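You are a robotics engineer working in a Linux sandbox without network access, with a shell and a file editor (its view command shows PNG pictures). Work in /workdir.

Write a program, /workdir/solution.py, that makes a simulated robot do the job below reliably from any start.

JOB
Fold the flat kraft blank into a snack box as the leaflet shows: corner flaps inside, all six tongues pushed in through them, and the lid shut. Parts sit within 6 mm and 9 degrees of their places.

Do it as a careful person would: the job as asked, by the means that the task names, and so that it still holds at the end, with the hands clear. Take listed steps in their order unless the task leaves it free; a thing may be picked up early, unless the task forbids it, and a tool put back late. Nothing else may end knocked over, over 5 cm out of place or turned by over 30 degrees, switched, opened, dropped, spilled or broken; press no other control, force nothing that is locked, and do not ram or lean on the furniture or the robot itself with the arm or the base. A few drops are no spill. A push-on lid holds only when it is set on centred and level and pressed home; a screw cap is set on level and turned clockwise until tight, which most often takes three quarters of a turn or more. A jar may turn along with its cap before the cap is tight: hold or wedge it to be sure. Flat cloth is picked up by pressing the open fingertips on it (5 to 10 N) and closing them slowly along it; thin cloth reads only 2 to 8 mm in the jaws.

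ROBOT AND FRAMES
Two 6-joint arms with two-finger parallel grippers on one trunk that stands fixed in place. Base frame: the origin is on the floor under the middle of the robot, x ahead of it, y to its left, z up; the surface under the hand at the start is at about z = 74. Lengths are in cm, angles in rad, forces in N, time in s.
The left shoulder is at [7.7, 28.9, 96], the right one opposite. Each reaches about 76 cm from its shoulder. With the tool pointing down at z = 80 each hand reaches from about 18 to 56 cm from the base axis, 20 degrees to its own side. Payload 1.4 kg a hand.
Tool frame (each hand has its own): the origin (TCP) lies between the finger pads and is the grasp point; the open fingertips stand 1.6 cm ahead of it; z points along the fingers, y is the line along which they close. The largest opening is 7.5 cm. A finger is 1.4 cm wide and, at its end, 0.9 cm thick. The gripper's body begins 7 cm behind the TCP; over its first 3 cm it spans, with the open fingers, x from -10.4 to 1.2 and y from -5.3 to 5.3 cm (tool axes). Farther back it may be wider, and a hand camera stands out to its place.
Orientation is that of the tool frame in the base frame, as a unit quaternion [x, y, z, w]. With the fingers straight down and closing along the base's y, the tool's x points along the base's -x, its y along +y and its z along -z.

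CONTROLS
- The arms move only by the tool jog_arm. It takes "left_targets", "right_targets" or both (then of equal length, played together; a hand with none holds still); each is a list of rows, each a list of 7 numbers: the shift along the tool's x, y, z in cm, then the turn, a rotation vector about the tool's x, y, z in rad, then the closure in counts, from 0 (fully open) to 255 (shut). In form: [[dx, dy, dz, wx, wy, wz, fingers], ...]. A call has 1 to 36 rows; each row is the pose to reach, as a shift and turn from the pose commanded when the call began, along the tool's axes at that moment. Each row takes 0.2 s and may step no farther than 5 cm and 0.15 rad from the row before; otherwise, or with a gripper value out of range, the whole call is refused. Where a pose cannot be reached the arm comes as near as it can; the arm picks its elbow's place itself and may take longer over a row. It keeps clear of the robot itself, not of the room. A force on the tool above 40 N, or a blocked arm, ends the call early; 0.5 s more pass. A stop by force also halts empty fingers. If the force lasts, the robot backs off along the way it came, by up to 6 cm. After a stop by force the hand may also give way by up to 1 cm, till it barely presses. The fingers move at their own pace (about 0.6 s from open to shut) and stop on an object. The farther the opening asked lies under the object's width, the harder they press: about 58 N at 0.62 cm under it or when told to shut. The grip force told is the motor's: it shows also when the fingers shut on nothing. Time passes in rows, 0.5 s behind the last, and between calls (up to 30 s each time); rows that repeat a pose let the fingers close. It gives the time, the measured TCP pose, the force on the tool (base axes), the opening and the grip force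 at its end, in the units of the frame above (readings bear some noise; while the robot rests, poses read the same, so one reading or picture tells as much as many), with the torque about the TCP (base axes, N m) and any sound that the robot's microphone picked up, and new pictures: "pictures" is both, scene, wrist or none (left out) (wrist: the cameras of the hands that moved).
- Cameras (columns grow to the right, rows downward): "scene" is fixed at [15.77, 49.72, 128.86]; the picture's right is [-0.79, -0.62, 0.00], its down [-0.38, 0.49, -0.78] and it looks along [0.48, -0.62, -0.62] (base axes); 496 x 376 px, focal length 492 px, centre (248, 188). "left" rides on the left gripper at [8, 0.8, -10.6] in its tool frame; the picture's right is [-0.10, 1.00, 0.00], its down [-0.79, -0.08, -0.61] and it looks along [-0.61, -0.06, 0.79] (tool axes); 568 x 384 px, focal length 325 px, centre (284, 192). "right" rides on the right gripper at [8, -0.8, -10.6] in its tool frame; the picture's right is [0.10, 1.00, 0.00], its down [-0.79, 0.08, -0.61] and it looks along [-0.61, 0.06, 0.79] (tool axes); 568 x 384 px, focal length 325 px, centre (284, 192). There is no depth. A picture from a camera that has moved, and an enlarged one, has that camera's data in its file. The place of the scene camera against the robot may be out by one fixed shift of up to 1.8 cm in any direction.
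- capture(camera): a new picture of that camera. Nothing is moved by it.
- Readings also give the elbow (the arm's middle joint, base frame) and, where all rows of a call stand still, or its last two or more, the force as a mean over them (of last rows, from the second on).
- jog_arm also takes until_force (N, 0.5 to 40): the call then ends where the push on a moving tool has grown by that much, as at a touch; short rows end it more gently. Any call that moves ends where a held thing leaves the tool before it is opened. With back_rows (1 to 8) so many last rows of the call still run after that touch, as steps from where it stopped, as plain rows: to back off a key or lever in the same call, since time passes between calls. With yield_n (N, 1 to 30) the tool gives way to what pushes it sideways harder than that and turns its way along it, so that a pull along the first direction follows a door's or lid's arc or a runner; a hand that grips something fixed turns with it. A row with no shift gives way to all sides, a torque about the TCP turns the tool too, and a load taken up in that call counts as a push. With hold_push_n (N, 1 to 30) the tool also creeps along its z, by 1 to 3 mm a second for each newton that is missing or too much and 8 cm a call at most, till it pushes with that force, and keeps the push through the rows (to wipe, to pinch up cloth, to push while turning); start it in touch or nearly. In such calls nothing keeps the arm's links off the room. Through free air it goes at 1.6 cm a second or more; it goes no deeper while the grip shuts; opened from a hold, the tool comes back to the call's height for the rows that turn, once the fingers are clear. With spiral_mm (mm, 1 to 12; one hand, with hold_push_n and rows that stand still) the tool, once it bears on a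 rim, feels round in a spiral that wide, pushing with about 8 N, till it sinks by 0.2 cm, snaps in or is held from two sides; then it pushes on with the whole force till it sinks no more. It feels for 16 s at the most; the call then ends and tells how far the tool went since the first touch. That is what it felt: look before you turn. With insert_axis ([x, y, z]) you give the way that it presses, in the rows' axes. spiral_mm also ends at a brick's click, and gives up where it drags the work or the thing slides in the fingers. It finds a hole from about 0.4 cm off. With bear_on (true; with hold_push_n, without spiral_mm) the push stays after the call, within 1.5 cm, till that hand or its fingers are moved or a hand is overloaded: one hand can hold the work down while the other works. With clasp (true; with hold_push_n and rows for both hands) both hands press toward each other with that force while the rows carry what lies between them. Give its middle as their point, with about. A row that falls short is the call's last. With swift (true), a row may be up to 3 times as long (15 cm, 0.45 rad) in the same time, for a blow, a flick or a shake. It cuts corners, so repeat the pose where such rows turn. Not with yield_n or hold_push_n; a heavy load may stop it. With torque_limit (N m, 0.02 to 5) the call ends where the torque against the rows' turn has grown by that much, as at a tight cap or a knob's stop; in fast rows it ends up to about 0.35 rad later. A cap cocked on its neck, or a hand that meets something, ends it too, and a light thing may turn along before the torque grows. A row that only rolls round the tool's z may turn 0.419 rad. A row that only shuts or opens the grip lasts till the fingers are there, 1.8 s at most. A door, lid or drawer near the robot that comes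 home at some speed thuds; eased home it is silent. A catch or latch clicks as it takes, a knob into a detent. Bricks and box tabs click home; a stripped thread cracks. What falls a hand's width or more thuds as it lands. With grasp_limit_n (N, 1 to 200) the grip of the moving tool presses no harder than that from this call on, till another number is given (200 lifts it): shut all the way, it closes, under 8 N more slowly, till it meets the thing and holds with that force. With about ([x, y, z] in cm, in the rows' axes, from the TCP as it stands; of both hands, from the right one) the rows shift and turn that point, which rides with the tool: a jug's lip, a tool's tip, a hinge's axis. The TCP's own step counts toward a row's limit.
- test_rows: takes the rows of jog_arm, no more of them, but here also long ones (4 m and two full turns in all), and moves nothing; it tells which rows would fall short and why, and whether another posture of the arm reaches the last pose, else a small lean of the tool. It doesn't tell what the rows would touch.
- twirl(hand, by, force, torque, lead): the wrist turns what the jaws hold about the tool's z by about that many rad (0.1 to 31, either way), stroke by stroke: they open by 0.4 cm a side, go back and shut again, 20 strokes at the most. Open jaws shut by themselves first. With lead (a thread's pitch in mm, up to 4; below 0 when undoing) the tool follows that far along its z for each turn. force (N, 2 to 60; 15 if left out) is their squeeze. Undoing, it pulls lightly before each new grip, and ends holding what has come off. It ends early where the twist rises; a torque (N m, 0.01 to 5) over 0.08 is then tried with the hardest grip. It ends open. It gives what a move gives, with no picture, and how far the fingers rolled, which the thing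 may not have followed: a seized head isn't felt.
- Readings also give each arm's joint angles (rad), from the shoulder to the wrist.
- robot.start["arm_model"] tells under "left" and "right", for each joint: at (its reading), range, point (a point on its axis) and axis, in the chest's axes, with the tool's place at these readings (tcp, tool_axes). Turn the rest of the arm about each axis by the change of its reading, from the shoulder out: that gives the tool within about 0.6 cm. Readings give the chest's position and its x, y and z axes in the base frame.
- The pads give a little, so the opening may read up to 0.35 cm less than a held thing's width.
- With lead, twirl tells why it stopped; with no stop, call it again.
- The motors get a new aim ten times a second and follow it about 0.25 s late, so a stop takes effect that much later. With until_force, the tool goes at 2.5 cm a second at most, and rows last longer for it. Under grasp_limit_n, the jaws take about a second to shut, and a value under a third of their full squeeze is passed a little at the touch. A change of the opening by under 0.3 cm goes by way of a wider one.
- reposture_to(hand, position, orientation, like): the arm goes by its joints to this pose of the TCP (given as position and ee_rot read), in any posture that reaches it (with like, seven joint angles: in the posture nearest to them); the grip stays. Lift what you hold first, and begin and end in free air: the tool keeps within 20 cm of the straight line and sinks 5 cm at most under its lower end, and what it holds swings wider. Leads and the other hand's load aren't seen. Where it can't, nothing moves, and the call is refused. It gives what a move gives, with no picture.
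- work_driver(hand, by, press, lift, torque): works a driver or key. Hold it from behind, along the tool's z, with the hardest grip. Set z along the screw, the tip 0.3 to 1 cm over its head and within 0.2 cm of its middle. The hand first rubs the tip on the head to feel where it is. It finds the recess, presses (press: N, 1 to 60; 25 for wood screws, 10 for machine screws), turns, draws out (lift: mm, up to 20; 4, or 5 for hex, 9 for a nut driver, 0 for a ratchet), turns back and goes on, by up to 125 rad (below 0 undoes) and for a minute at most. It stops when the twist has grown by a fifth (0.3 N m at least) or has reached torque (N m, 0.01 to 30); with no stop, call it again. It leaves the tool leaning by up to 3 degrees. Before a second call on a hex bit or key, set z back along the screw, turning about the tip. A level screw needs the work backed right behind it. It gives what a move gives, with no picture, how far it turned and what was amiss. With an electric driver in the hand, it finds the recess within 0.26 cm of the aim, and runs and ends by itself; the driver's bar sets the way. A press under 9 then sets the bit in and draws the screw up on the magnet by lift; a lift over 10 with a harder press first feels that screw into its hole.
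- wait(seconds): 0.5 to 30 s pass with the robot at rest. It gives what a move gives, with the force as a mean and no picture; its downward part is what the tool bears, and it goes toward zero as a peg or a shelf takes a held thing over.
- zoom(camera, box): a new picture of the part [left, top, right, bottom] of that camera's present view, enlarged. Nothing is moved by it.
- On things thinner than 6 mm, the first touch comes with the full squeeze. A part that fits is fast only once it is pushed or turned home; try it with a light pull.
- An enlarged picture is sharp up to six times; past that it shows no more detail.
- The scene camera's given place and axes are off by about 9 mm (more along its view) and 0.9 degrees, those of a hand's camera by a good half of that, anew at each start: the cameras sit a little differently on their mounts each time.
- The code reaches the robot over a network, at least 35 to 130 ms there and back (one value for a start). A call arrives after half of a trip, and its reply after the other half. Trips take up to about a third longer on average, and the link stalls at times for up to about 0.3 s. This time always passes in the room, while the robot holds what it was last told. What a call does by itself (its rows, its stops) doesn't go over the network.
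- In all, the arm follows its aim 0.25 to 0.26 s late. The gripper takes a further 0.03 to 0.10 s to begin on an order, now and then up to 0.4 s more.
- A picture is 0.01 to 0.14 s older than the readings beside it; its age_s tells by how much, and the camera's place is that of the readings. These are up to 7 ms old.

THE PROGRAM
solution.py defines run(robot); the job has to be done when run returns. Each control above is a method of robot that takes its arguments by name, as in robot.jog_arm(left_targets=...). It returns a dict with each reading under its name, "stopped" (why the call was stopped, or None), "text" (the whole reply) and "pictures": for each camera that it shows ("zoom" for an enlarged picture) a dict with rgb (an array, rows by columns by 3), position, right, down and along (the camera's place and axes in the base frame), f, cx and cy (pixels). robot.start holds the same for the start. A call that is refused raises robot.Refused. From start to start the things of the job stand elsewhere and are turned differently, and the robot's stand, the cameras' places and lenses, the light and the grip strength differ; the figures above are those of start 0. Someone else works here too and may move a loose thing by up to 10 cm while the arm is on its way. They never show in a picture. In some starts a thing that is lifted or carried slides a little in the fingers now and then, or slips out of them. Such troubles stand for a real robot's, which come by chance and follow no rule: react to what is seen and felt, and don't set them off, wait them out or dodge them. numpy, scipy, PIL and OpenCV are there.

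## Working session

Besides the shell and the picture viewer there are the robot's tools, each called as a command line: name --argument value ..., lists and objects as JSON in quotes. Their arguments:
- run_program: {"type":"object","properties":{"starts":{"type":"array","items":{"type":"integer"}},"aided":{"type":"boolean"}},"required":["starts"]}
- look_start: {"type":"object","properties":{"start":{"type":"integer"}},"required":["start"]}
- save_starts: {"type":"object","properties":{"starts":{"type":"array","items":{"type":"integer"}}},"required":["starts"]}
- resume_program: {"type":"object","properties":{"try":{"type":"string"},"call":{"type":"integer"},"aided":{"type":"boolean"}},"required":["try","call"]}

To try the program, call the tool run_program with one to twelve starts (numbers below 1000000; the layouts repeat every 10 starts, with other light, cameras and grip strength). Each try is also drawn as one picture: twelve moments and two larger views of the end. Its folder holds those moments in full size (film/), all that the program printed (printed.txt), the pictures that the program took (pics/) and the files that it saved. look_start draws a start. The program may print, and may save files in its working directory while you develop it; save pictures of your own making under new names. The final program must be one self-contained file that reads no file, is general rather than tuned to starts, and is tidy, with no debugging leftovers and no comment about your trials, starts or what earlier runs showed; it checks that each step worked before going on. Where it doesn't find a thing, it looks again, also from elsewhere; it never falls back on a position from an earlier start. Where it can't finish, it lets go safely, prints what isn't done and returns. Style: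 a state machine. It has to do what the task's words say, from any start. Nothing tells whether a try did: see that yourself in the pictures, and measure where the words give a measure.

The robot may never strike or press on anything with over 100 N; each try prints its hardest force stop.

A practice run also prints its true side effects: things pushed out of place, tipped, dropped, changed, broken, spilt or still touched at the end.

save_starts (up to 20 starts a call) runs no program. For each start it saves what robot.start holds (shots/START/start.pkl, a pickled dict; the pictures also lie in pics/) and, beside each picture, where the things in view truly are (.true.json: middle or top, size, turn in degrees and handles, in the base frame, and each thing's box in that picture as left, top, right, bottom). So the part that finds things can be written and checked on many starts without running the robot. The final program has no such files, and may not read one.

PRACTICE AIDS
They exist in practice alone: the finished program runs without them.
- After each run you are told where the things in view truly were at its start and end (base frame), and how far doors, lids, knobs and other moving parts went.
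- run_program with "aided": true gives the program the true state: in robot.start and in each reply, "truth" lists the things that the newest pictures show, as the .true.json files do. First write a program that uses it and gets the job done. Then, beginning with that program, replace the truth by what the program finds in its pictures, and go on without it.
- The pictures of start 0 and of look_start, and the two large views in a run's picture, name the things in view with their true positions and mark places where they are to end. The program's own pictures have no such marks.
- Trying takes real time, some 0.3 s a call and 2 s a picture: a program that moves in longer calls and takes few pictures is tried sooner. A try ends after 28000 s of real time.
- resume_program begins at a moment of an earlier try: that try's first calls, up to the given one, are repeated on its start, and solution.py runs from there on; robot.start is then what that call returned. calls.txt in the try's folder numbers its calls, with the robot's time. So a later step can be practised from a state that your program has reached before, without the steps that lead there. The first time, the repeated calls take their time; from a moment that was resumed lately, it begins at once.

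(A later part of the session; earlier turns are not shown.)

```bash
cd /workdir && ls -R runs | head -60; head -c 2500 runs/002_start1/printed.txt; cat runs/002_start1/calls.txt; python3 -c "
from PIL import Image
import glob
fs=sorted(glob.glob('runs/002_start1/pics/*zoom*.png'))
print([(f,Image.open(f).size) for f in fs])
W=Image.new('RGB',(496*3,376*2))
for i,f in enumerate(fs[:5]):
    W.paste(Image.open(f),(496*(i%3),376*(i//3)))
W.save('/tmp/m.png')
W=Image.new('RGB',(496*3,376*2))
for i,f in enumerate(fs[5:]):
    W.paste(Image.open(f),(496*(i%3),376*(i//3)))
W.save('/tmp/m2.png')
"
```

```text
runs:
002_start1

runs/002_start1:
calls.txt
film
film.png
pics
printed.txt
solution.py

runs/002_start1/film:
00_0s.png
01_0s.png
02_0s.png
03_0s.png
04_0s.png
05_0s.png
06_1s.png
07_1s.png
08_1s.png
09_1s.png
10_1s.png
11_1s.png

runs/002_start1/pics:
000_left.json
000_left.png
000_right.json
000_right.png
000_scene.json
000_scene.png
001_zoom.json
001_zoom.png
002_zoom.json
002_zoom.png
003_zoom.json
003_zoom.png
004_zoom.json
004_zoom.png
005_zoom.json
005_zoom.png
006_zoom.json
006_zoom.png
007_zoom.json
007_zoom.png
008_zoom.json
008_zoom.png
009_zoom.json
009_zoom.png
010_zoom.json
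010_zoom.png
['Refused', 'start']
{'position': array([ 42.96, -63.56, 125.99]), 'right': array([ 0.9678, -0.2519,  0.    ]), 'down': array([-0.1326, -0.5095, -0.8502]), 'along': array([ 0.2142,  0.8228, -0.5265]), 'f': 719.3, 'cx': 150.6, 'cy': 234.0, 'age_s': 0.065, 'rgb': (376, 496, 3)}
{'position': array([ 42.96, -63.56, 125.99]), 'right': array([ 0.9678, -0.2519,  0.    ]), 'down': array([-0.1326, -0.5095, -0.8502]), 'along': array([ 0.2142,  0.8228, -0.5265]), 'f': 2284.9, 'cx': -203.2, 'cy': 721.0, 'age_s': 0.058, 'rgb': (376, 496, 3)}
{'position': array([ 42.96, -63.56, 125.99]), 'right': array([ 0.9678, -0.2519,  0.    ]), 'down': array([-0.1326, -0.5095, -0.8502]), 'along': array([ 0.2142,  0.8228, -0.5265]), 'f': 1765.6, 'cx': -351.7, 'cy': 471.7, 'age_s': 0.098, 'rgb': (376, 496, 3)}
{'position': array([ 42.96, -63.56, 125.99]), 'right': array([ 0.9678, -0.2519,  0.    ]), 'down': array([-0.1326, -0.5095, -0.8502]), 'along': array([ 0.2142,  0.8228, -0.5265]), 'f': 1618.4, 'cx': -8.9, 'cy': 307.1, 'age_s': 0.044, 'rgb': (376, 496, 3)}
{'position': array([ 42.96, -63.56, 125.99]), 'right': array([ 0.9678, -0.2519,  0.    ]), 'down': array([-0.1326, -0.5095, -0.8502]), 'along': array([ 0.2142,  0.8228, -0.5265]), 'f': 1213.8, 'cx': -86.8, 'cy': 136.3, 'age_s': 0.037, 'rgb': (376, 496, 3)}
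{'position': array([ 42.96, -63.56, 125.99]), 'right': array([ 0.9678, -0.2519,  0.    ]), 'down': array([-0.1326, -0.5095, -0.8502]), 'along': array([ 0.2142,  0.8228, -0.5265]), 'f': 1022.2, 'cx': 333.1, 'cy': 55.4, 'age_s': 0.087, 'rgb': (376, 496, 3)}
{'position': array([ 42.96, -63.56, 125.99]), 'right': array([ 0.9678, -0.2519,  0.    ]), 'down': array([-0.1326, -0.5095, -0.8502]), 'along': array([ 0.2142,  0.8228, -0.5265]), 'f': 2774.5, 'cx': 908.7, 'cy': 123.5, 'age_s': 0.08, 'rgb': (376, 496, 3)}
{'position': array([ 42.96, -63.56, 125.99]), 'right': array([ 0.9678, -0.2519,  0.    ]), 'down': array([-0.1326, -0.5095, -0.8502]), 'along': array([ 0.2142,  0.8228, -0.5265]), 'f': 2987.9, 'cx': 467.8, 'cy': 162.0, 'age_s': 0.073, 'rgb': (376, 496, 3)}
{'position': array([ 42.96, -63.56, 125.99]), 'right': array([ 0.9678, -0.2519,  0.    ]), 'down': array([-0.1326, -0.5095, -0.8502]), 'along': array([ 0.2142,  0.8228, -0.5265]), 'f': 2987.9, 'cx': 5.0, 'cy': -271.9, 'age_s': 0.066, 'rgb': (376, 496, 3)}
{'position': array([ 42.96, -63.56, 125.99]), 'right': array([ 0.9678, -0.2519,  0.    ]), 'down': array([-0.1326, -0.5095, -0.8502]), 'along': array([ 0.2142,  0.8228, 1 0.1 s zoom
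2 0.1 s zoom
3 0.4 s zoom
4 0.5 s zoom
5 0.5 s zoom
6 0.6 s zoom
7 0.6 s zoom
8 0.7 s zoom
9 0.8 s zoom
10 0.8 s zoom
[('runs/002_start1/pics/001_zoom.png', (496, 376)), ('runs/002_start1/pics/002_zoom.png', (496, 376)), ('runs/002_start1/pics/003_zoom.png', (496, 376)), ('runs/002_start1/pics/004_zoom.png', (496, 376)), ('runs/002_start1/pics/005_zoom.png', (496, 376)), ('runs/002_start1/pics/006_zoom.png', (496, 376)), ('runs/002_start1/pics/007_zoom.png', (496, 376)), ('runs/002_start1/pics/008_zoom.png', (496, 376)), ('runs/002_start1/pics/009_zoom.png', (496, 376)), ('runs/002_start1/pics/010_zoom.png', (496, 376))]
```

View /tmp/m.png

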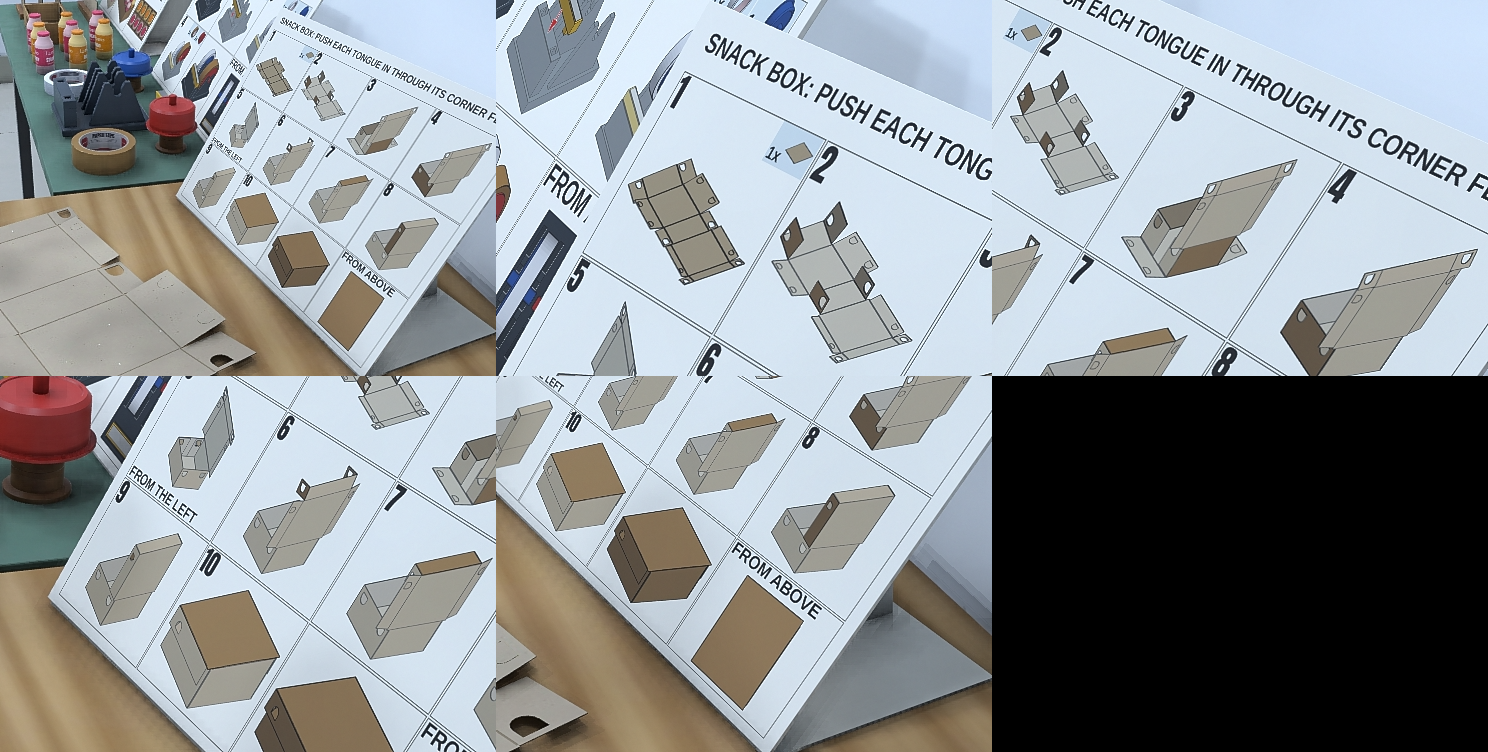

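View /tmp/m2.png

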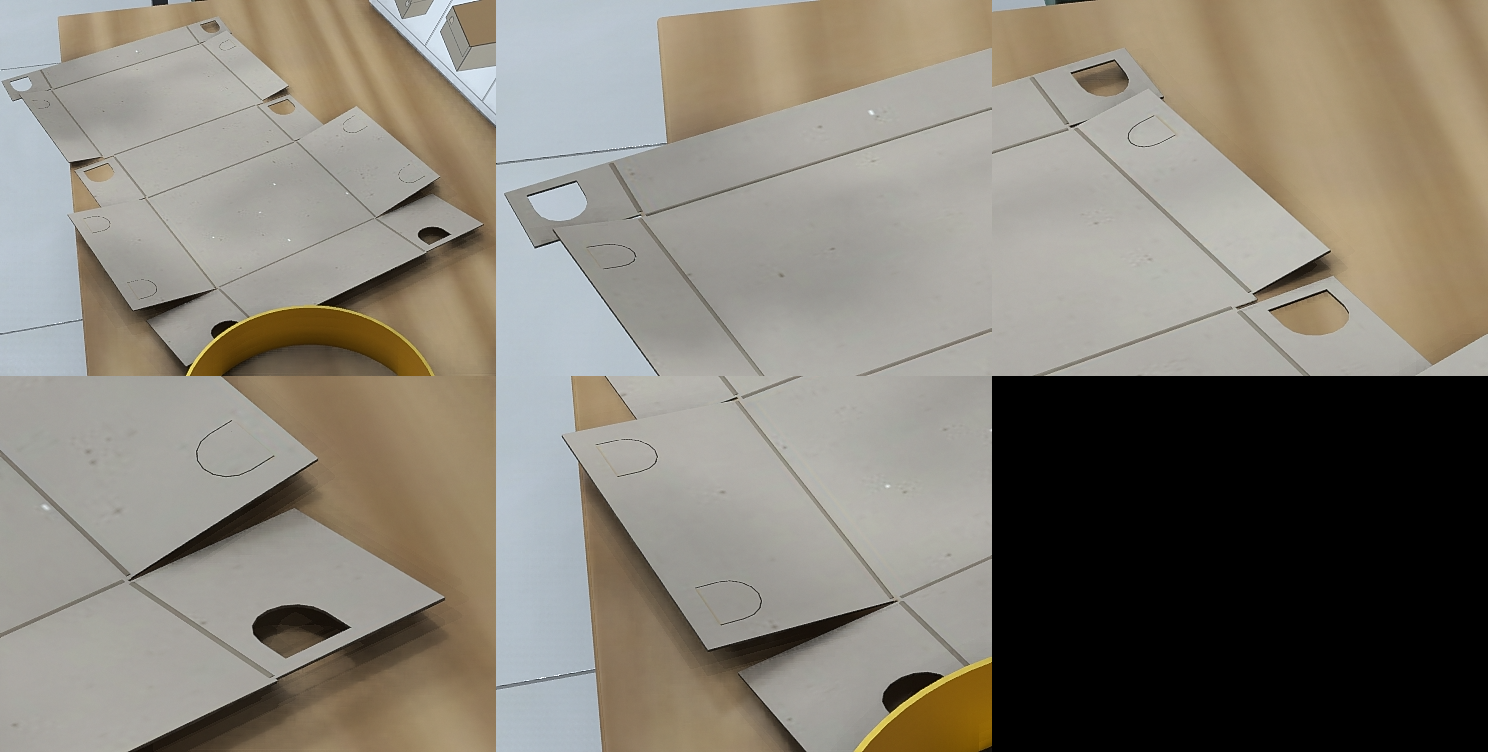

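```bash
cd /workdir && mkdir -p dev && cat > dev/kin.py <<'EOF'
import numpy as np, pickle
from scipy.spatial.transform import Rotation as Rot
def rv(v): return Rot.from_rotvec(v).as_matrix()
def fk(model,q):
    R=np.eye(3); t=np.zeros(3)
    pts=[];axs=[]
    for i in range(7):
        a=np.array(model['axis'][i]); p=np.array(model['point'][i])
        if np.linalg.norm(a)<.5: continue
        a=a/np.linalg.norm(a)
        pts.append(R@p+t); axs.append(R@a)
        Ri=rv(a*(q[i]-model['at'][i]))
        t=R@(p-Ri@p)+t; R=R@Ri
    return R@np.array(model['tcp'])+t, R@np.array(model['tool_axes']).T, np.array(pts), np.array(axs)
if __name__=='__main__':
    np.set_printoptions(precision=3,suppress=True)
    for i in (0,1,2):
        s=pickle.load(open(f'shots/{i}/start.pkl','rb'))
        for h in ('left','right'):
            q=[0,0,0,np.pi/2,np.pi/2,np.pi/2,0]
            p,R,pts,axs=fk(s['arm_model'][h],q)
            print(h,p,R.T.ravel()); 
            if i==0: print(np.c_[pts,axs])
EOF
python3 dev/kin.py
python3 -c "
from PIL import Image
W=Image.new('RGB',(568*3,384*3))
for i in range(9):
    W.paste(Image.open(f'shots/{i+1}/pics/000_left.png' if i%2 else f'shots/{i+1}/pics/000_right.png'),(568*(i%3),384*(i//3)))
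W.save('/tmp/m.png')
"
```

```text
left [28.098 29.991  8.37 ] [-1.  0.  0.  0.  1. -0. -0. -0. -1.]
[[ 6.    30.    -4.09   0.     0.    -1.   ]
 [ 7.997 29.993  0.     0.     1.     0.   ]
 [ 7.997 30.    26.398  0.     1.    -0.   ]
 [32.493 29.997 32.4    0.     1.    -0.   ]
 [36.453 29.999 24.997  1.    -0.    -0.   ]
 [32.492 29.998 21.469  0.     0.     1.   ]]
right [ 28.102 -30.002   8.375] [-1.  0. -0.  0.  1. -0.  0. -0. -1.]
[[  6.    -30.     -4.09    0.      0.      1.   ]
 [  8.002 -30.002   0.      0.      1.      0.   ]
 [  8.003 -29.994  26.399   0.      1.     -0.   ]
 [ 32.502 -30.     32.402   0.      1.     -0.   ]
 [ 36.451 -30.     25.     -1.      0.     -0.   ]
 [ 32.502 -30.005  21.472   0.     -0.     -1.   ]]
left [28.103 29.999  8.372] [-1. -0. -0. -0.  1.  0.  0.  0. -1.]
right [ 28.098 -29.998   8.378] [-1.  0. -0.  0.  1.  0.  0.  0. -1.]
left [28.104 29.995  8.377] [-1.  0. -0.  0.  1.  0.  0.  0. -1.]
right [ 28.102 -30.      8.376] [-1.  0. -0.  0.  1.  0.  0.  0. -1.]
```

View /tmp/m.png

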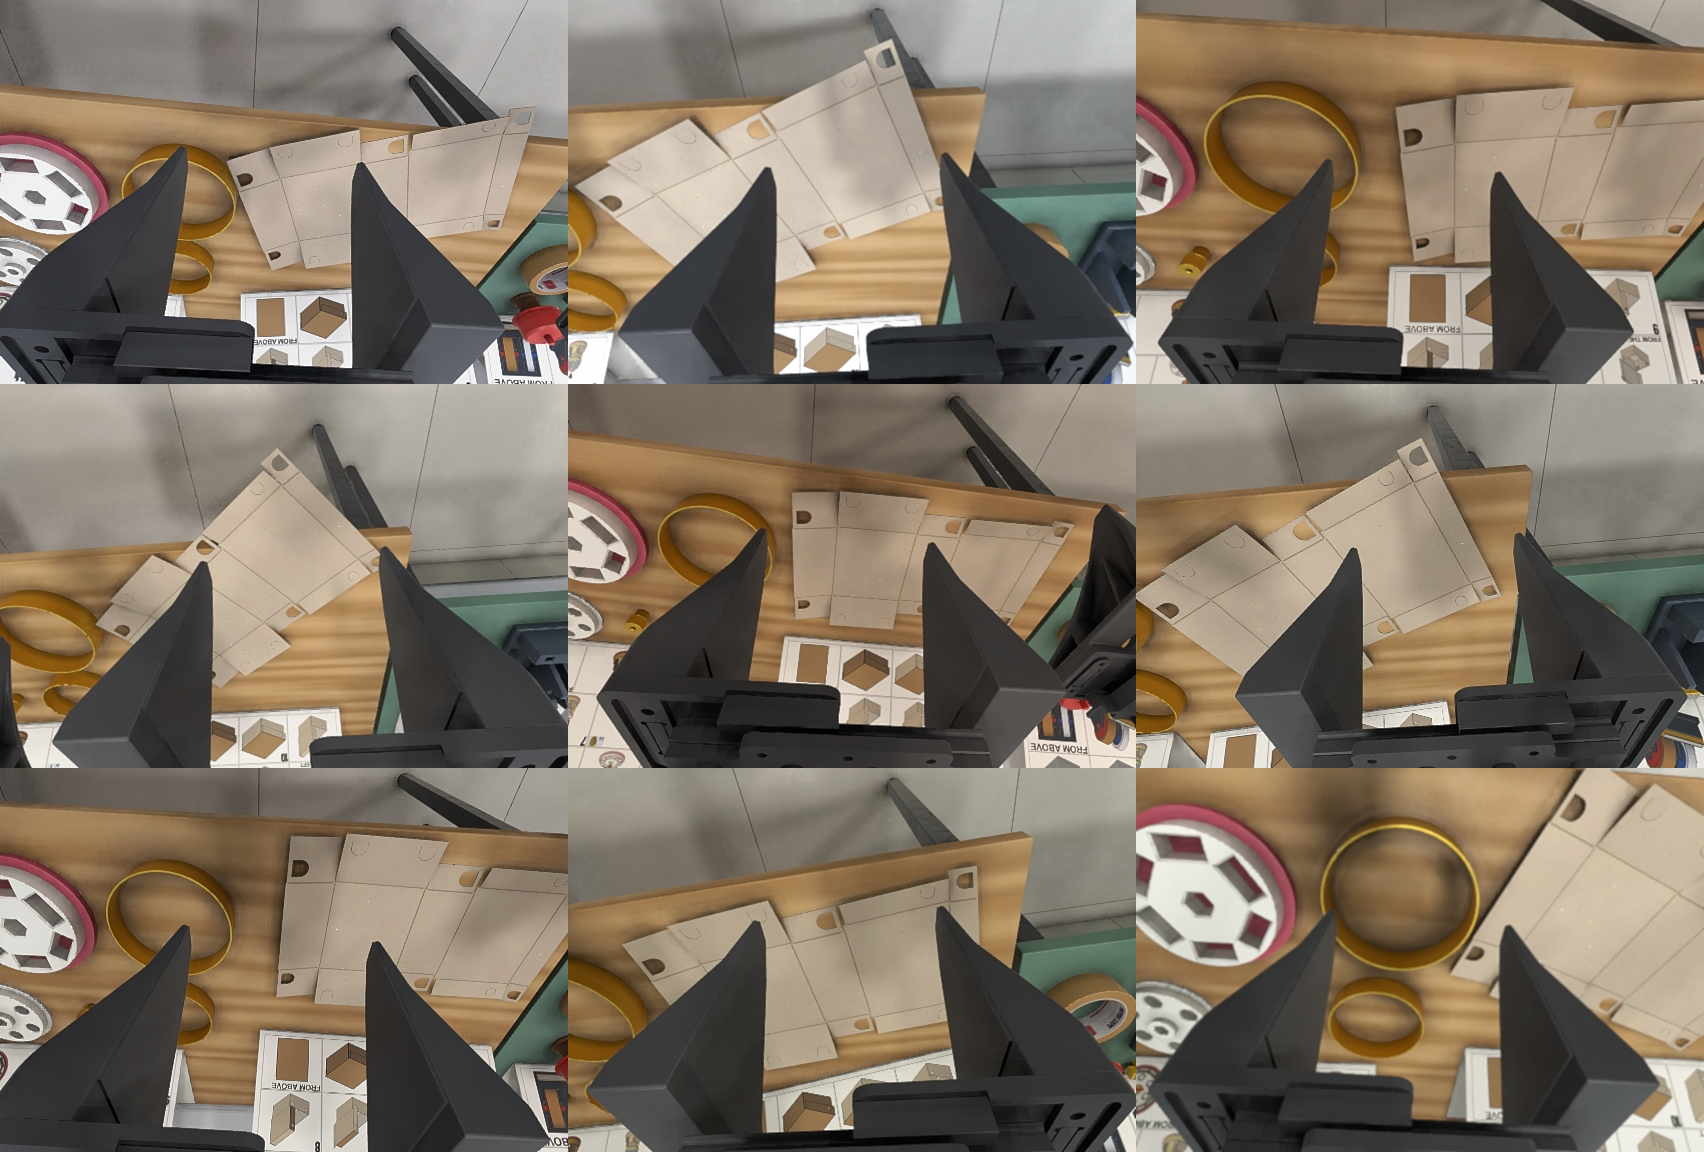

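```bash
cd /workdir && cat > dev/rob.py <<'EOF'
import numpy as np, pickle, time
from scipy.spatial.transform import Rotation as Rot
np.set_printoptions(precision=2,suppress=True,linewidth=200)
def rv(v): return Rot.from_rotvec(np.asarray(v,float)).as_matrix()
def logR(R): return Rot.from_matrix(R).as_rotvec()
def unit(v): v=np.asarray(v,float); return v/np.linalg.norm(v)
def frame(z,x=None,y=None):
    z=unit(z)
    if x is not None:
        x=unit(np.asarray(x,float)-z*np.dot(x,z)); y=np.cross(z,x)
    else:
        y=unit(np.asarray(y,float)-z*np.dot(y,z)); x=np.cross(y,z)
    return np.c_[x,y,z]
DOWN=np.diag([-1.,1,-1])
class Rob:
    def __init__(s,robot):
        s.r=robot; s.last=robot.start; s.log=[]
        s.cmd={h:s.pose(h) for h in ('left','right')}
        s.grip={h:0 for h in ('left','right')}
        s.keep('start',robot.start)
    def keep(s,tag,r):
        if 'left_position' in r: s.last=r
        s.log.append(dict(tag=tag,r=r,last={k:v for k,v in s.last.items() if k not in('pictures','truth')},cmd=dict(s.cmd),grip=dict(s.grip)))
        return r
    def save(s,name='log.pkl'):
        pickle.dump(s.log,open(name,'wb'))
    def pose(s,h):
        return np.array(s.last[h+'_position'],float),Rot.from_quat(s.last[h+'_ee_rot']).as_matrix()
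    def q(s,h): return np.array(s.last[h+'_joint angles'])
    def move(s,h,p,R=None,g=None,step=2.5,rstep=.12,hold=1,tag='move',**kw):
        p0,R0=s.cmd[h]; p=np.asarray(p,float); R=R0 if R is None else R
        if g is not None: s.grip[h]=g
        d=R0.T@(p-p0); w=logR(R0.T@R)
        n=max(1,int(np.ceil(max(np.linalg.norm(d)/step,np.linalg.norm(w)/rstep))))
        if n+hold>36:
            s.move(h,(p+p0)/2,R0@rv(w/2),step=step,rstep=rstep,hold=0,**kw)
            return s.move(h,p,R,step=step,rstep=rstep,hold=hold,tag=tag,**kw)
        rows=[[*map(float,d*min(1,k/n)),*map(float,w*min(1,k/n)),int(s.grip[h])] for k in range(1,n+1+hold)]
        r=s.r.jog_arm(**{h+'_targets':rows},**kw)
        s.cmd[h]=(p,R)
        if r['stopped']: print('STOP',r['stopped'])
        return s.keep(tag,r)
    def err(s,h):
        p,R=s.pose(h); pc,Rc=s.cmd[h]
        return p-pc, np.degrees(logR(R@Rc.T))
    def cap(s,c,tag='cap'): return s.keep(tag,s.r.capture(camera=c))
    def zoom(s,c,box,tag='zoom'): return s.keep(tag,s.r.zoom(camera=c,box=[int(b) for b in box]))
EOF
cat > solution.py <<'EOF'
import sys,os,time
sys.path.insert(0,'/workdir/dev')
def run(robot):
    print(os.getcwd(), os.path.exists('/workdir/dev/rob.py'))
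    from rob import Rob,DOWN,rv,np,frame
    b=Rob(robot)
    t=time.time()
    r=b.move('left',[32,25,100],DOWN); print(r['text']); print(b.err('left'),time.time()-t)
    r=b.move('right',[40,-8,92],DOWN); print(b.err('right'),time.time()-t)
    r=b.cap('right'); print(r['text'],time.time()-t)
    r=b.zoom('right',[140,120,230,180]); print(r['text'],time.time()-t)
    r=b.zoom('right',[320,130,410,190]); print(time.time()-t)
    b.move('right',[40,-8,92],DOWN,g=255,hold=4)
    r=b.cap('right')
    r=b.zoom('right',[230,130,320,190]); print(time.time()-t)
    for k in range(8):
        b.move('right',[40,-8,92-0.2*(k+1)],DOWN); print(b.err('right'),b.q('right'),b.last['right_force'])
    for k in range(8):
        b.move('right',[40,-8,92-1.6+0.2*(k+1)],DOWN); print(b.err('right'),b.q('right'),b.last['right_force'])
    for k in range(8):
        b.move('right',[40,-8+0.2*(k+1),92],DOWN); print(b.err('right'),b.q('right'),b.last['right_force'])
    for k in range(8):
        b.move('right',[40,-8+1.6-0.2*(k+1),92],DOWN); print(b.err('right'),b.q('right'),b.last['right_force'])
    print(time.time()-t)
    r=robot.test_rows(right_targets=[[-25,0,0,0,0,0,0]]); print(r['text'])
    r=robot.reposture_to(hand='right',position=[40,-10,95],orientation=[0,1,0,0]); print(r['text'])
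    b.save()
EOF
```

```text
(no output)
```

run_program --starts '[0]'

```text
start 0: the program ran to its end; ended at 39 s after 42 calls; force stops 0; side effects: none; picture: runs/003_start0/film.png
truly, at the start (base frame, cm): kraft snack box middle [52.2, -5.7, 74.0], turned 25.0 degrees; kraft snack box left front tongue middle [43.4, -14.1, 75.0], turned to -0.0 degrees (shut 65.0, open 0.0); large gold collar middle [43.5, -30.0, 75.7], turned -90.0 degrees; kraft snack box left lid tongue middle [34.6, 10.1, 74.4], turned to -0.0 degrees (shut 36.0, open 0.0); kraft snack box left lid corner flap middle [33.3, 13.4, 74.3], turned to -0.0 degrees (shut 90.0, open 0.0); kraft snack box left front corner flap middle [47.1, -17.5, 74.7], turned to -0.0 degrees (shut 90.0, open 0.0); kraft snack box left back tongue middle [40.1, -7.0, 75.0], turned to -0.0 degrees (shut 65.0, open 0.0); kraft snack box left wall middle [43.2, -9.8, 74.7], turned to 12.0 degrees (shut 90.0, open 0.0); kraft snack box left lid skirt middle [36.5, 6.8, 74.3], turned to 12.0 degrees (shut 90.0, open 0.0); kraft snack box lid lip middle [41.5, 17.2, 74.4], turned to 12.0 degrees (shut 90.0, open 0.0); kraft snack box lid middle [44.6, 10.6, 74.0], turned to -0.0 degrees (shut 90.0, open 0.0); kraft snack box left back corner flap middle [40.9, -1.5, 74.0], turned to 0.0 degrees (shut 90.0, open 0.0); kraft snack box front wall middle [55.9, -13.6, 74.7], turned to 12.0 degrees (shut 90.0, open 0.0); kraft snack box back wall middle [48.4, 2.4, 74.0], turned to -0.0 degrees (shut 90.0, open 0.0); kraft snack box right lid corner flap middle [49.7, 21.1, 74.3], turned to -0.0 degrees (shut 90.0, open 0.0); kraft snack box right lid tongue middle [51.4, 17.9, 74.4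], turned to -0.0 degrees (shut 36.0, open 0.0)
truly, at the end (base frame, cm): kraft snack box middle [52.2, -5.7, 74.0], turned 25.0 degrees; kraft snack box left back tongue middle [40.1, -7.0, 75.0], turned to -0.0 degrees (shut 65.0, open 0.0); kraft snack box left wall middle [43.2, -9.8, 74.7], turned to 12.0 degrees (shut 90.0, open 0.0); kraft snack box left front tongue middle [43.4, -14.1, 75.0], turned to -0.0 degrees (shut 65.0, open 0.0); kraft snack box left back corner flap middle [40.9, -1.5, 74.0], turned to 0.0 degrees (shut 90.0, open 0.0); kraft snack box left front corner flap middle [47.1, -17.5, 74.7], turned to -0.0 degrees (shut 90.0, open 0.0); kraft snack box back wall middle [48.4, 2.4, 74.0], turned to -0.0 degrees (shut 90.0, open 0.0); kraft snack box front wall middle [55.9, -13.6, 74.7], turned to 12.0 degrees (shut 90.0, open 0.0); kraft snack box left lid skirt middle [36.5, 6.8, 74.3], turned to 12.0 degrees (shut 90.0, open 0.0); large gold collar middle [43.5, -30.0, 75.7], turned -90.0 degrees; kraft snack box left lid corner flap middle [33.3, 13.4, 74.3], turned to -0.0 degrees (shut 90.0, open 0.0); kraft snack box lid lip middle [41.5, 17.2, 74.4], turned to 12.0 degrees (shut 90.0, open 0.0); kraft snack box left lid tongue middle [34.6, 10.1, 74.4], turned to -0.0 degrees (shut 36.0, open 0.0); kraft snack box lid middle [44.6, 10.6, 74.0], turned to -0.0 degrees (shut 90.0, open 0.0); kraft snack box right wall middle [61.1, -1.5, 74.7], turned to 12.0 degrees (shut 90.0, open 0.0); kraft snack box right back corner flap middle [56.2, 5.6, 74.0], turned to 0.0 degrees (shut 90.0, open 0.0)
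truly, parts that move: kraft snack box left front tongue turns from 65 (shut) to 0 (open) degrees: -0 at the start, -0 to -0 on the way, -0 at the end; kraft snack box left lid tongue turns from 36 (shut) to 0 (open) degrees: -0 at the start, -0 to -0 on the way, -0 at the end; kraft snack box left lid corner flap turns from 90 (shut) to 0 (open) degrees: -0 at the start, -0 to -0 on the way, -0 at the end; kraft snack box left front corner flap turns from 90 (shut) to 0 (open) degrees: -0 at the start, -0 to -0 on the way, -0 at the end; kraft snack box left back tongue turns from 65 (shut) to 0 (open) degrees: -0 at the start, -0 to -0 on the way, -0 at the end; kraft snack box left wall turns from 90 (shut) to 0 (open) degrees: 12 at the start, 12 to 12 on the way, 12 at the end; kraft snack box left lid skirt turns from 90 (shut) to 0 (open) degrees: 12 at the start, 12 to 12 on the way, 12 at the end; kraft snack box lid lip turns from 90 (shut) to 0 (open) degrees: 12 at the start, 12 to 12 on the way, 12 at the end
 -1.5, -1.3]
(array([ 0.13, -0.11,  0.12]), array([ 0.23, -0.34,  0.11])) [0.53 0.71 0.   1.1  1.33 1.57 0.53] [-2.1, -1.6, -1.2]
(array([ 0.05, -0.03,  0.16]), array([ 0.23, -0.34,  0.11])) [0.54 0.71 0.   1.09 1.33 1.57 0.53] [-2.2, -1.2, -1.5]
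(array([ 0.12, -0.05,  0.18]), array([ 0.23, -0.46,  0.11])) [0.54 0.72 0.   1.08 1.34 1.57 0.54] [-2.0, -2.7, -1.4]
(array([ 0.06, -0.11,  0.22]), array([ 0.23, -0.34,  0.11])) [0.54 0.72 0.   1.07 1.34 1.57 0.54] [-3.2, -1.8, -0.5]
(array([ 0.1 , -0.14,  0.13]), array([ 0.23, -0.34,  0.11])) [0.55 0.73 0.   1.06 1.34 1.57 0.54] [-1.6, -1.2, 0.0]
(array([ 0.07, -0.05,  0.12]), array([ 0.23, -0.34,  0.11])) [0.55 0.73 0.   1.05 1.35 1.57 0.55] [-2.6, -1.2, -0.5]
(array([0.01, 0.03, 0.05]), array([ 0.11, -0.23,  0.11])) [0.55 0.73 0.   1.06 1.35 1.57 0.55] [1.2, 0.7, 0.3]
(array([-0.04,  0.08, -0.06]), array([-0.11,  0.  ,  0.  ])) [0.55 0.73 0.   1.06 1.35 1.57 0.55] [1.7, 0.1, 0.1]
(array([-0.02,  0.12, -0.1 ]), array([-0.11,  0.11,  0.  ])) [0.54 0.73 0.   1.07 1.35 1.57 0.54] [2.2, 1.1, -0.3]
(array([-0.11,  0.08, -0.25]), array([-0.34,  0.46,  0.  ])) [0.54 0.73 0.   1.08 1.34 1.57 0.54] [1.7, 2.6, 0.2]
(array([-0.15,  0.06, -0.29]), array([-0.34,  0.46,  0.  ])) [0.53 0.72 0.   1.1  1.33 1.57 0.54] [2.6, 1.6, 0.9]
(array([-0.07,  0.08, -0.27]), array([-0.23,  0.34,  0.  ])) [0.53 0.72 0.   1.1  1.33 1.57 0.53] [1.8, 1.0, -0.1]
(array([-0.08,  0.08, -0.15]), array([-0.23,  0.34,  0.  ])) [0.53 0.71 0.   1.1  1.33 1.57 0.53] [1.9, 1.6, 0.2]
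(array([-0.06,  0.07, -0.08]), array([-0.23,  0.34,  0.  ])) [0.52 0.71 0.   1.11 1.33 1.57 0.52] [2.7, 1.4, 1.2]
23.009755849838257
right hand would fall short: row 1 (row 1: joint 4 at its end (1 is at the shoulder); short by 20.2 cm and 0.0 rad; no clear posture reaches the last pose from here)
time_s: 38.6
left_position: [32.01, 24.82, 99.93]
left_ee_rot: [-0.001, 1.0, 0.0, 0.0]
left_force: [0.3, -1.2, 0.0]
left_moment: [0.0, -0.02, -0.03]
left_opening: 7.49
left_gripper_force: 0.1
left_joint angles: [0.169, 0.14, 0.0, 1.599, 1.401, 1.571, 0.171]
left_elbow: [11.65, 28.83, 121.99]
right_position: [39.92, -9.94, 94.63]
right_ee_rot: [0.0, 1.0, -0.002, -0.002]
right_force: [-4.8, -1.8, -3.5]
right_moment: [0.03, -0.07, -0.03]
right_opening: 0.01
right_gripper_force: 44.9
right_joint angles: [0.483, 0.661, 0.0, 1.079, 1.407, 1.573, 0.483]
right_elbow: [22.14, -21.68, 116.8]
chest position: [-0.0, -0.01, 96.01]
chest axes: [[1.0, 0.0, 0.0], [0.0, 1.0, 0.0], [0.0, 0.0, 1.0]]
```

```bash
cd /workdir && cat runs/003_start0/printed.txt | head -120; ls runs/003_start0 runs/003_start0/pics; ls; cat > dev/mont.py <<'EOF'
import sys,glob
from PIL import Image,ImageDraw
def mont(fs,out='/tmp/m.png',cols=3,scale=1.0):
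    ims=[Image.open(f).convert('RGB') for f in fs]
    w=int(max(i.size[0] for i in ims)*scale);h=int(max(i.size[1] for i in ims)*scale)
    rows=(len(ims)+cols-1)//cols
    W=Image.new('RGB',(w*min(cols,len(ims)),h*rows))
    for k,(f,i) in enumerate(zip(fs,ims)):
        if scale!=1: i=i.resize((int(i.size[0]*scale),int(i.size[1]*scale)),Image.LANCZOS)
        ImageDraw.Draw(i).text((3,3),f.split('/')[-1][:-4],fill=(255,255,0))
        W.paste(i,(w*(k%cols),h*(k//cols)))
    W.save(out)
if __name__=='__main__':
    mont(sys.argv[3:],cols=int(sys.argv[1]),scale=float(sys.argv[2]))
EOF
python3 dev/mont.py 3 1 $(ls runs/003_start0/pics/00[1-9]*.png)
```

```text
/workdir/runs/003_start0 True
time_s: 2.5
left_position: [32.08, 24.78, 99.88]
left_ee_rot: [-0.001, 1.0, 0.0, 0.001]
left_force: [1.3, -0.8, 0.8]
left_moment: [0.0, -0.04, 0.01]
left_opening: 7.49
left_gripper_force: 0.0
left_joint angles: [0.169, 0.141, 0.0, 1.599, 1.401, 1.573, 0.171]
left_elbow: [11.9, 28.83, 122.3]
right_position: [34.23, -19.61, 95.04]
right_ee_rot: [0.0, 1.0, 0.003, -0.001]
right_force: [-0.5, -1.0, -0.5]
right_moment: [0.01, -0.02, -0.02]
right_opening: 7.51
right_gripper_force: 0.0
right_joint angles: [0.305, 0.272, 0.0, 1.632, 1.236, 1.564, 0.305]
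right_elbow: [14.88, -27.45, 121.64]
left joints allow a turn about the tool's z of: [2.269, -1.92]
chest position: [-0.0, -0.01, 96.01]
chest axes: [[1.0, 0.0, 0.0], [0.0, 1.0, 0.0], [0.0, 0.0, 1.0]]
(array([ 0.08, -0.22, -0.12]), array([ 0.  , -0.11,  0.11])) 1.1984317302703857
(array([-0.06, -0.08, -0.06]), array([ 0.34, -0.23,  0.11])) 2.380251407623291
taken 3.153339385986328
6.31 times; it has an f, cx and cy of its own 3.762424945831299
4.18575644493103
6.2694783210754395
(array([-0.07, -0.02,  0.05]), array([ 0.  , -0.23,  0.  ])) [0.52 0.69 0.   1.13 1.31 1.57 0.52] [-0.2, -0.3, -0.3]
(array([-0.01, -0.06,  0.16]), array([ 0.  , -0.23,  0.  ])) [0.52 0.7  0.   1.13 1.31 1.57 0.52] [-1.0, -0.6, 0.5]
(array([0.02, 0.  , 0.11]), array([ 0.11, -0.34,  0.  ])) [0.52 0.7  0.   1.14 1.3  1.57 0.52] [0.5, 0.3, 0.6]
(array([ 0.02, -0.01,  0.26]), array([ 0.11, -0.34,  0.  ])) [0.52 0.7  0.   1.15 1.29 1.57 0.52] [-0.3, 0.2, 0.4]
(array([0.02, 0.  , 0.26]), array([ 0.11, -0.34,  0.  ])) [0.52 0.7  0.   1.15 1.29 1.57 0.52] [-0.3, -0.2, 1.3]
(array([0.01, 0.01, 0.34]), array([ 0.11, -0.34,  0.  ])) [0.52 0.7  0.   1.16 1.28 1.57 0.52] [-0.3, 0.2, 1.3]
(array([0.03, 0.03, 0.38]), array([ 0.23, -0.34,  0.  ])) [0.52 0.7  0.   1.16 1.27 1.57 0.52] [0.8, -0.5, 1.1]
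(array([-0.01, -0.01,  0.24]), array([ 0.11, -0.34,  0.  ])) [0.52 0.7  0.   1.18 1.26 1.57 0.52] [-0.1, -0.3, 0.6]
(array([ 0.  , -0.06,  0.07]), array([ 0.11, -0.23,  0.  ])) [0.52 0.7  0.   1.17 1.27 1.57 0.52] [-2.3, -1.0, -0.9]
(array([ 0.03, -0.03,  0.02]), array([ 0.11, -0.34,  0.  ])) [0.52 0.7  0.   1.17 1.27 1.57 0.52] [-1.6, -0.6, -1.1]
(array([0.04, 0.03, 0.08]), array([ 0.11, -0.34,  0.  ])) [0.52 0.7  0.   1.16 1.28 1.57 0.52] [-5.7, -3.3, -1.6]
(array([ 0.06,  0.  , -0.01]), array([ 0.11, -0.34,  0.  ])) [0.52 0.7  0.   1.15 1.29 1.57 0.52] [-2.7, -1.7, -1.5]
(array([0.1 , 0.02, 0.09]), array([ 0.11, -0.34,  0.  ])) [0.52 0.7  0.   1.14 1.3  1.57 0.52] [-2.2, -1.3, -0.7]
(array([ 0.05,  0.  , -0.  ]), array([ 0.11, -0.23,  0.  ])) [0.52 0.7  0.   1.13 1.3  1.57 0.52] [-1.2, -0.6, -1.2]
(array([ 0.08,  0.03, -0.04]), array([ 0.11, -0.34,  0.11])) [0.52 0.7  0.   1.13 1.31 1.57 0.52] [-0.7, -0.3, -1.0]
(array([0.08, 0.06, 0.01]), array([ 0.11, -0.34,  0.11])) [0.52 0.7  0.   1.12 1.32 1.57 0.52] [-1.1, -1.3, -1.0]
(array([0.14, 0.01, 0.08]), array([ 0.23, -0.34,  0.11])) [0.52 0.7  0.   1.11 1.32 1.57 0.52] [-2.9, -0.9, -0.3]
(array([ 0.09, -0.1 ,  0.11]), array([ 0.23, -0.46,  0.11])) [0.53 0.7  0.   1.11 1.32 1.57 0.52] [-2.3, -1.5, -1.3]
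(array([ 0.13, -0.11,  0.12]), array([ 0.23, -0.34,  0.11])) [0.53 0.71 0.   1.1  1.33 1.57 0.53] [-2.1, -1.6, -1.2]
(array([ 0.05, -0.03,  0.16]), array([ 0.23, -0.34,  0.11])) [0.54 0.71 0.   1.09 1.33 1.57 0.53] [-2.2, -1.2, -1.5]
(array([ 0.12, -0.05,  0.18]), array([ 0.23, -0.46,  0.11])) [0.54 0.72 0.   1.08 1.34 1.57 0.54] [-2.0, -2.7, -1.4]
(array([ 0.06, -0.11,  0.22]), array([ 0.23, -0.34,  0.11])) [0.54 0.72 0.   1.07 1.34 1.57 0.54] [-3.2, -1.8, -0.5]
(array([ 0.1 , -0.14,  0.13]), array([ 0.23, -0.34,  0.11])) [0.55 0.73 0.   1.06 1.34 1.57 0.54] [-1.6, -1.2, 0.0]
(array([ 0.07, -0.05,  0.12]), array([ 0.23, -0.34,  0.11])) [0.55 0.73 0.   1.05 1.35 1.57 0.55] [-2.6, -1.2, -0.5]
(array([0.01, 0.03, 0.05]), array([ 0.11, -0.23,  0.11])) [0.55 0.73 0.   1.06 1.35 1.57 0.55] [1.2, 0.7, 0.3]
(array([-0.04,  0.08, -0.06]), array([-0.11,  0.  ,  0.  ])) [0.55 0.73 0.   1.06 1.35 1.57 0.55] [1.7, 0.1, 0.1]
(array([-0.02,  0.12, -0.1 ]), array([-0.11,  0.11,  0.  ])) [0.54 0.73 0.   1.07 1.35 1.57 0.54] [2.2, 1.1, -0.3]
(array([-0.11,  0.08, -0.25]), array([-0.34,  0.46,  0.  ])) [0.54 0.73 0.   1.08 1.34 1.57 0.54] [1.7, 2.6, 0.2]
(array([-0.15,  0.06, -0.29]), array([-0.34,  0.46,  0.  ])) [0.53 0.72 0.   1.1  1.33 1.57 0.54] [2.6, 1.6, 0.9]
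(array([-0.07,  0.08, -0.27]), array([-0.23,  0.34,  0.  ])) [0.53 0.72 0.   1.1  1.33 1.57 0.53] [1.8, 1.0, -0.1]
(array([-0.08,  0.08, -0.15]), array([-0.23,  0.34,  0.  ])) [0.53 0.71 0.   1.1  1.33 1.57 0.53] [1.9, 1.6, 0.2]
(array([-0.06,  0.07, -0.08]), array([-0.23,  0.34,  0.  ])) [0.52 0.71 0.   1.11 1.33 1.57 0.52] [2.7, 1.4, 1.2]
23.009755849838257
right hand would fall short: row 1 (row 1: joint 4 at its end (1 is at the shoulder); short by 20.2 cm and 0.0 rad; no clear posture reaches the last pose from here)
time_s: 38.6
left_position: [32.01, 24.82, 99.93]
left_ee_rot: [-0.001, 1.0, 0.0, 0.0]
left_force: [0.3, -1.2, 0.0]
left_moment: [0.0, -0.02, -0.03]
left_opening: 7.49
left_gripper_force: 0.1
left_joint angles: [0.169, 0.14, 0.0, 1.599, 1.401, 1.571, 0.171]
left_elbow: [11.65, 28.83, 121.99]
right_position: [39.92, -9.94, 94.63]
right_ee_rot: [0.0, 1.0, -0.002, -0.002]
right_force: [-4.8, -1.8, -3.5]
right_moment: [0.03, -0.07, -0.03]
right_opening: 0.01
right_gripper_force: 44.9
right_joint angles: [0.483, 0.661, 0.0, 1.079, 1.407, 1.573, 0.483]
right_elbow: [22.14, -21.68, 116.8]
chest position: [-0.0, -0.01, 96.01]
chest axes: [[1.0, 0.0, 0.0], [0.0, 1.0, 0.0], [0.0, 0.0, 1.0]]
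runs/003_start0:
calls.txt
film
film.png
log.pkl
pics
printed.txt
solution.py

runs/003_start0/pics:
000_left.json
000_left.png
000_right.json
000_right.png
000_scene.json
000_scene.png
003_right.json
003_right.png
004_zoom.json
004_zoom.png
005_zoom.json
005_zoom.png
008_right.json
008_right.png
009_zoom.json
009_zoom.png
dev
pics
runs
shots
solution.py
start0
```

View /tmp/m.png

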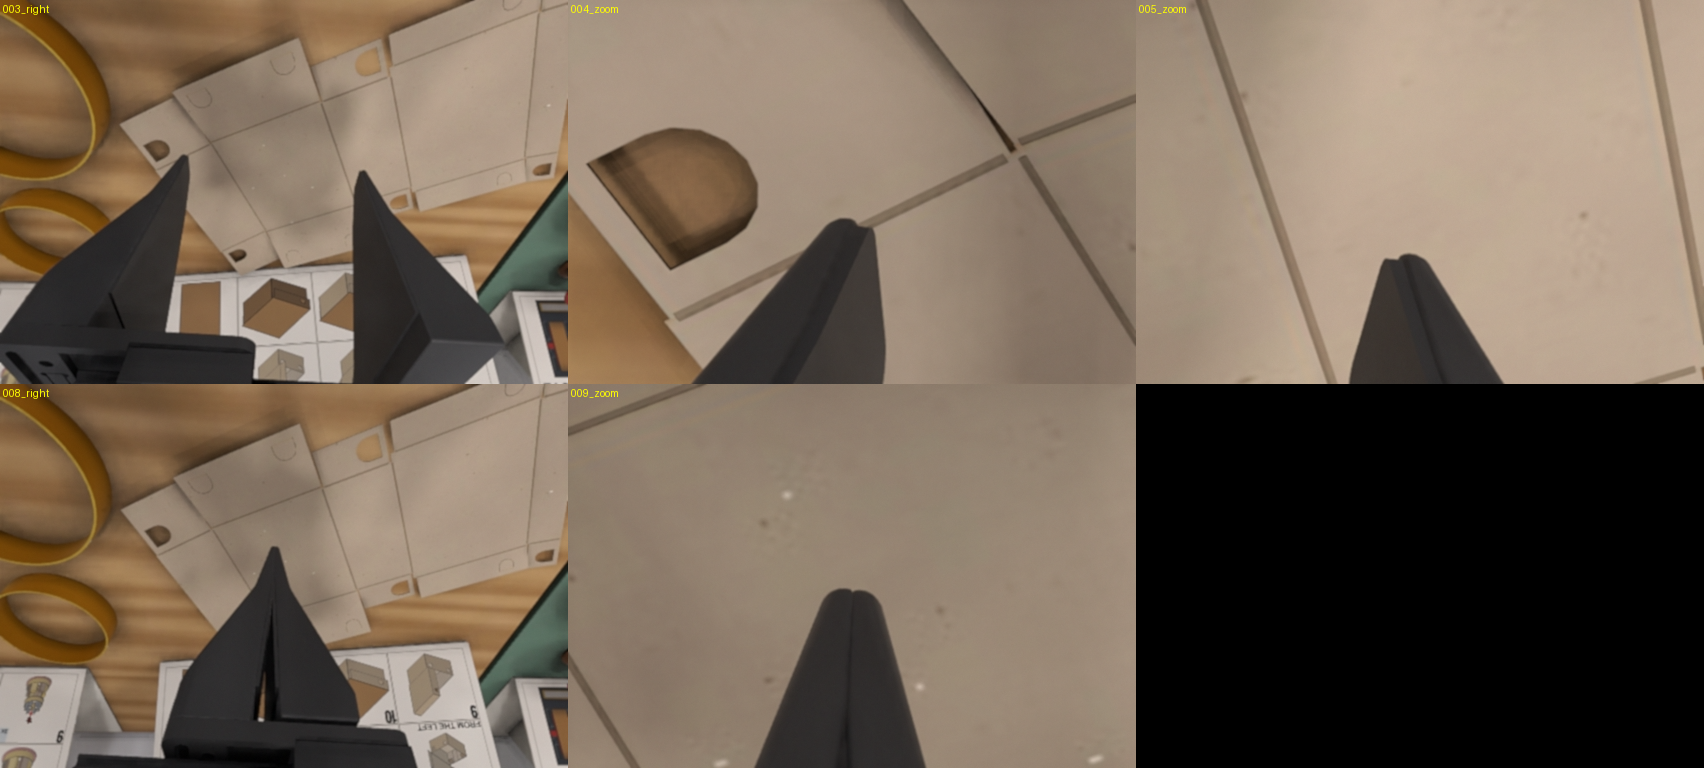

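```bash
cd /workdir && cat > dev/kin.py <<'EOF'
import numpy as np
from scipy.spatial.transform import Rotation as Rot
def rv(v): return Rot.from_rotvec(v).as_matrix()
def axrot(a,t):
    x,y,z=a; K=np.array([[0,-z,y],[z,0,-x],[-y,x,0]])
    return np.eye(3)+np.sin(t)*K+(1-np.cos(t))*K@K
Q0=np.array([0,0,np.pi/2,np.pi/2,np.pi/2,0])
LO=np.array([-2.583,-1.536,0.035,-1.536,0.035,-2.059]); HI=np.array([3.019,2.059,3.054,1.536,3.107,2.059])
def chain(h):
    s=1 if h=='left' else -1
    P=np.array([[6,30*s,91.91],[8,30*s,96],[8,30*s,122.4],[32.5,30*s,128.4],[36.45,30*s,121],[32.5,30*s,117.47]])
    A=np.array([[0,0,-s],[0,1,0],[0,1,0],[0,1,0],[s,0,0],[0,0,s]],float)
    return P,A,np.array([28.1,30*s,104.375])
def fk(h,q,full=False):
    P,A,tcp=chain(h)
    R=np.eye(3); t=np.zeros(3); pts=[];axs=[]
    for i in range(6):
        pts.append(R@P[i]+t); axs.append(R@A[i])
        Ri=axrot(A[i],q[i]-Q0[i]); t=R@(P[i]-Ri@P[i])+t; R=R@Ri
    p=R@tcp+t; Rt=R@np.diag([-1.,1,-1])
    return (p,Rt,np.array(pts),np.array(axs)) if full else (p,Rt)
def jac(h,q):
    p,R,P,A=fk(h,q,True)
    return p,R,np.r_[np.cross(A,p-P).T,A.T]
def ik(h,p,R,q=None,it=60):
    q=np.array([.4,.5,1.3,1.2,1.57,0.] if q is None else q,float)
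    for _ in range(it):
        pc,Rc,J=jac(h,q)
        e=np.r_[p-pc,20*Rot.from_matrix(R@Rc.T).as_rotvec()]
        if np.abs(e).max()<1e-3: break
        J[3:]*=20
        dq=np.linalg.solve(J.T@J+.5*np.eye(6),J.T@e)
        q=np.clip(q+dq*min(1,.4/np.abs(dq).max()),LO,HI)
    return q,np.linalg.norm(e)
def q6(q): q=np.asarray(q,float); return q[[0,1,3,4,5,6]]
EOF
cat > solution.py <<'EOF'
import sys,os,time
sys.path.insert(0,'/workdir/dev')
def run(robot):
    from rob import Rob,DOWN,rv,np,frame,unit
    import kin
    b=Rob(robot)
    cam=robot.start['pictures']['scene']
    def proj(P):
        d=P-cam['position']; z=d@cam['along']
        return cam['cx']+cam['f']*(d@cam['right'])/z,cam['cy']+cam['f']*(d@cam['down'])/z
    b.move('right',[30,-35,100],DOWN)
    # left hand at a place in front of the scene camera
    P=np.array([38,15,97.])
    v=unit(cam['position']-P)
    up=unit(np.array([0,0,1.])-v*v[2])
    for name,R in [('y',frame(-up,y=v)),('x',frame(-up,x=v)),('y2',frame(-up,y=-v)),('x2',frame(-up,x=-v))]:
        q,e=kin.ik('left',P,R); print(name,q,e)
        if e>.5: continue
        for g in (0,255):
            b.move('left',P,R,g=g,hold=4)
            b.cap('scene',name)
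            u,w=proj(P+R@[-2,0,-6]); b.zoom('scene',[u-150,w-113,u+150,w+113],name)
            u,w=proj(P+R@[0,0,-1]); b.zoom('scene',[u-56,w-42,u+56,w+42],name)
    b.move('left',[30,35,100],DOWN)
    # right camera straight above the blank
    for c in ([50,-8],[44,10]):
        R=DOWN@rv([0,np.radians(37.7),0])
        R=rv([0,0,np.radians(25)])@R
        pc=np.array([c[0],c[1],104.])
        h='right' if c[1]<0 else 'left'
        p=pc-R@[8,0,-10.6]
        print(kin.ik(h,p,R))
    b.save()
EOF
```

```text
(no output)
```

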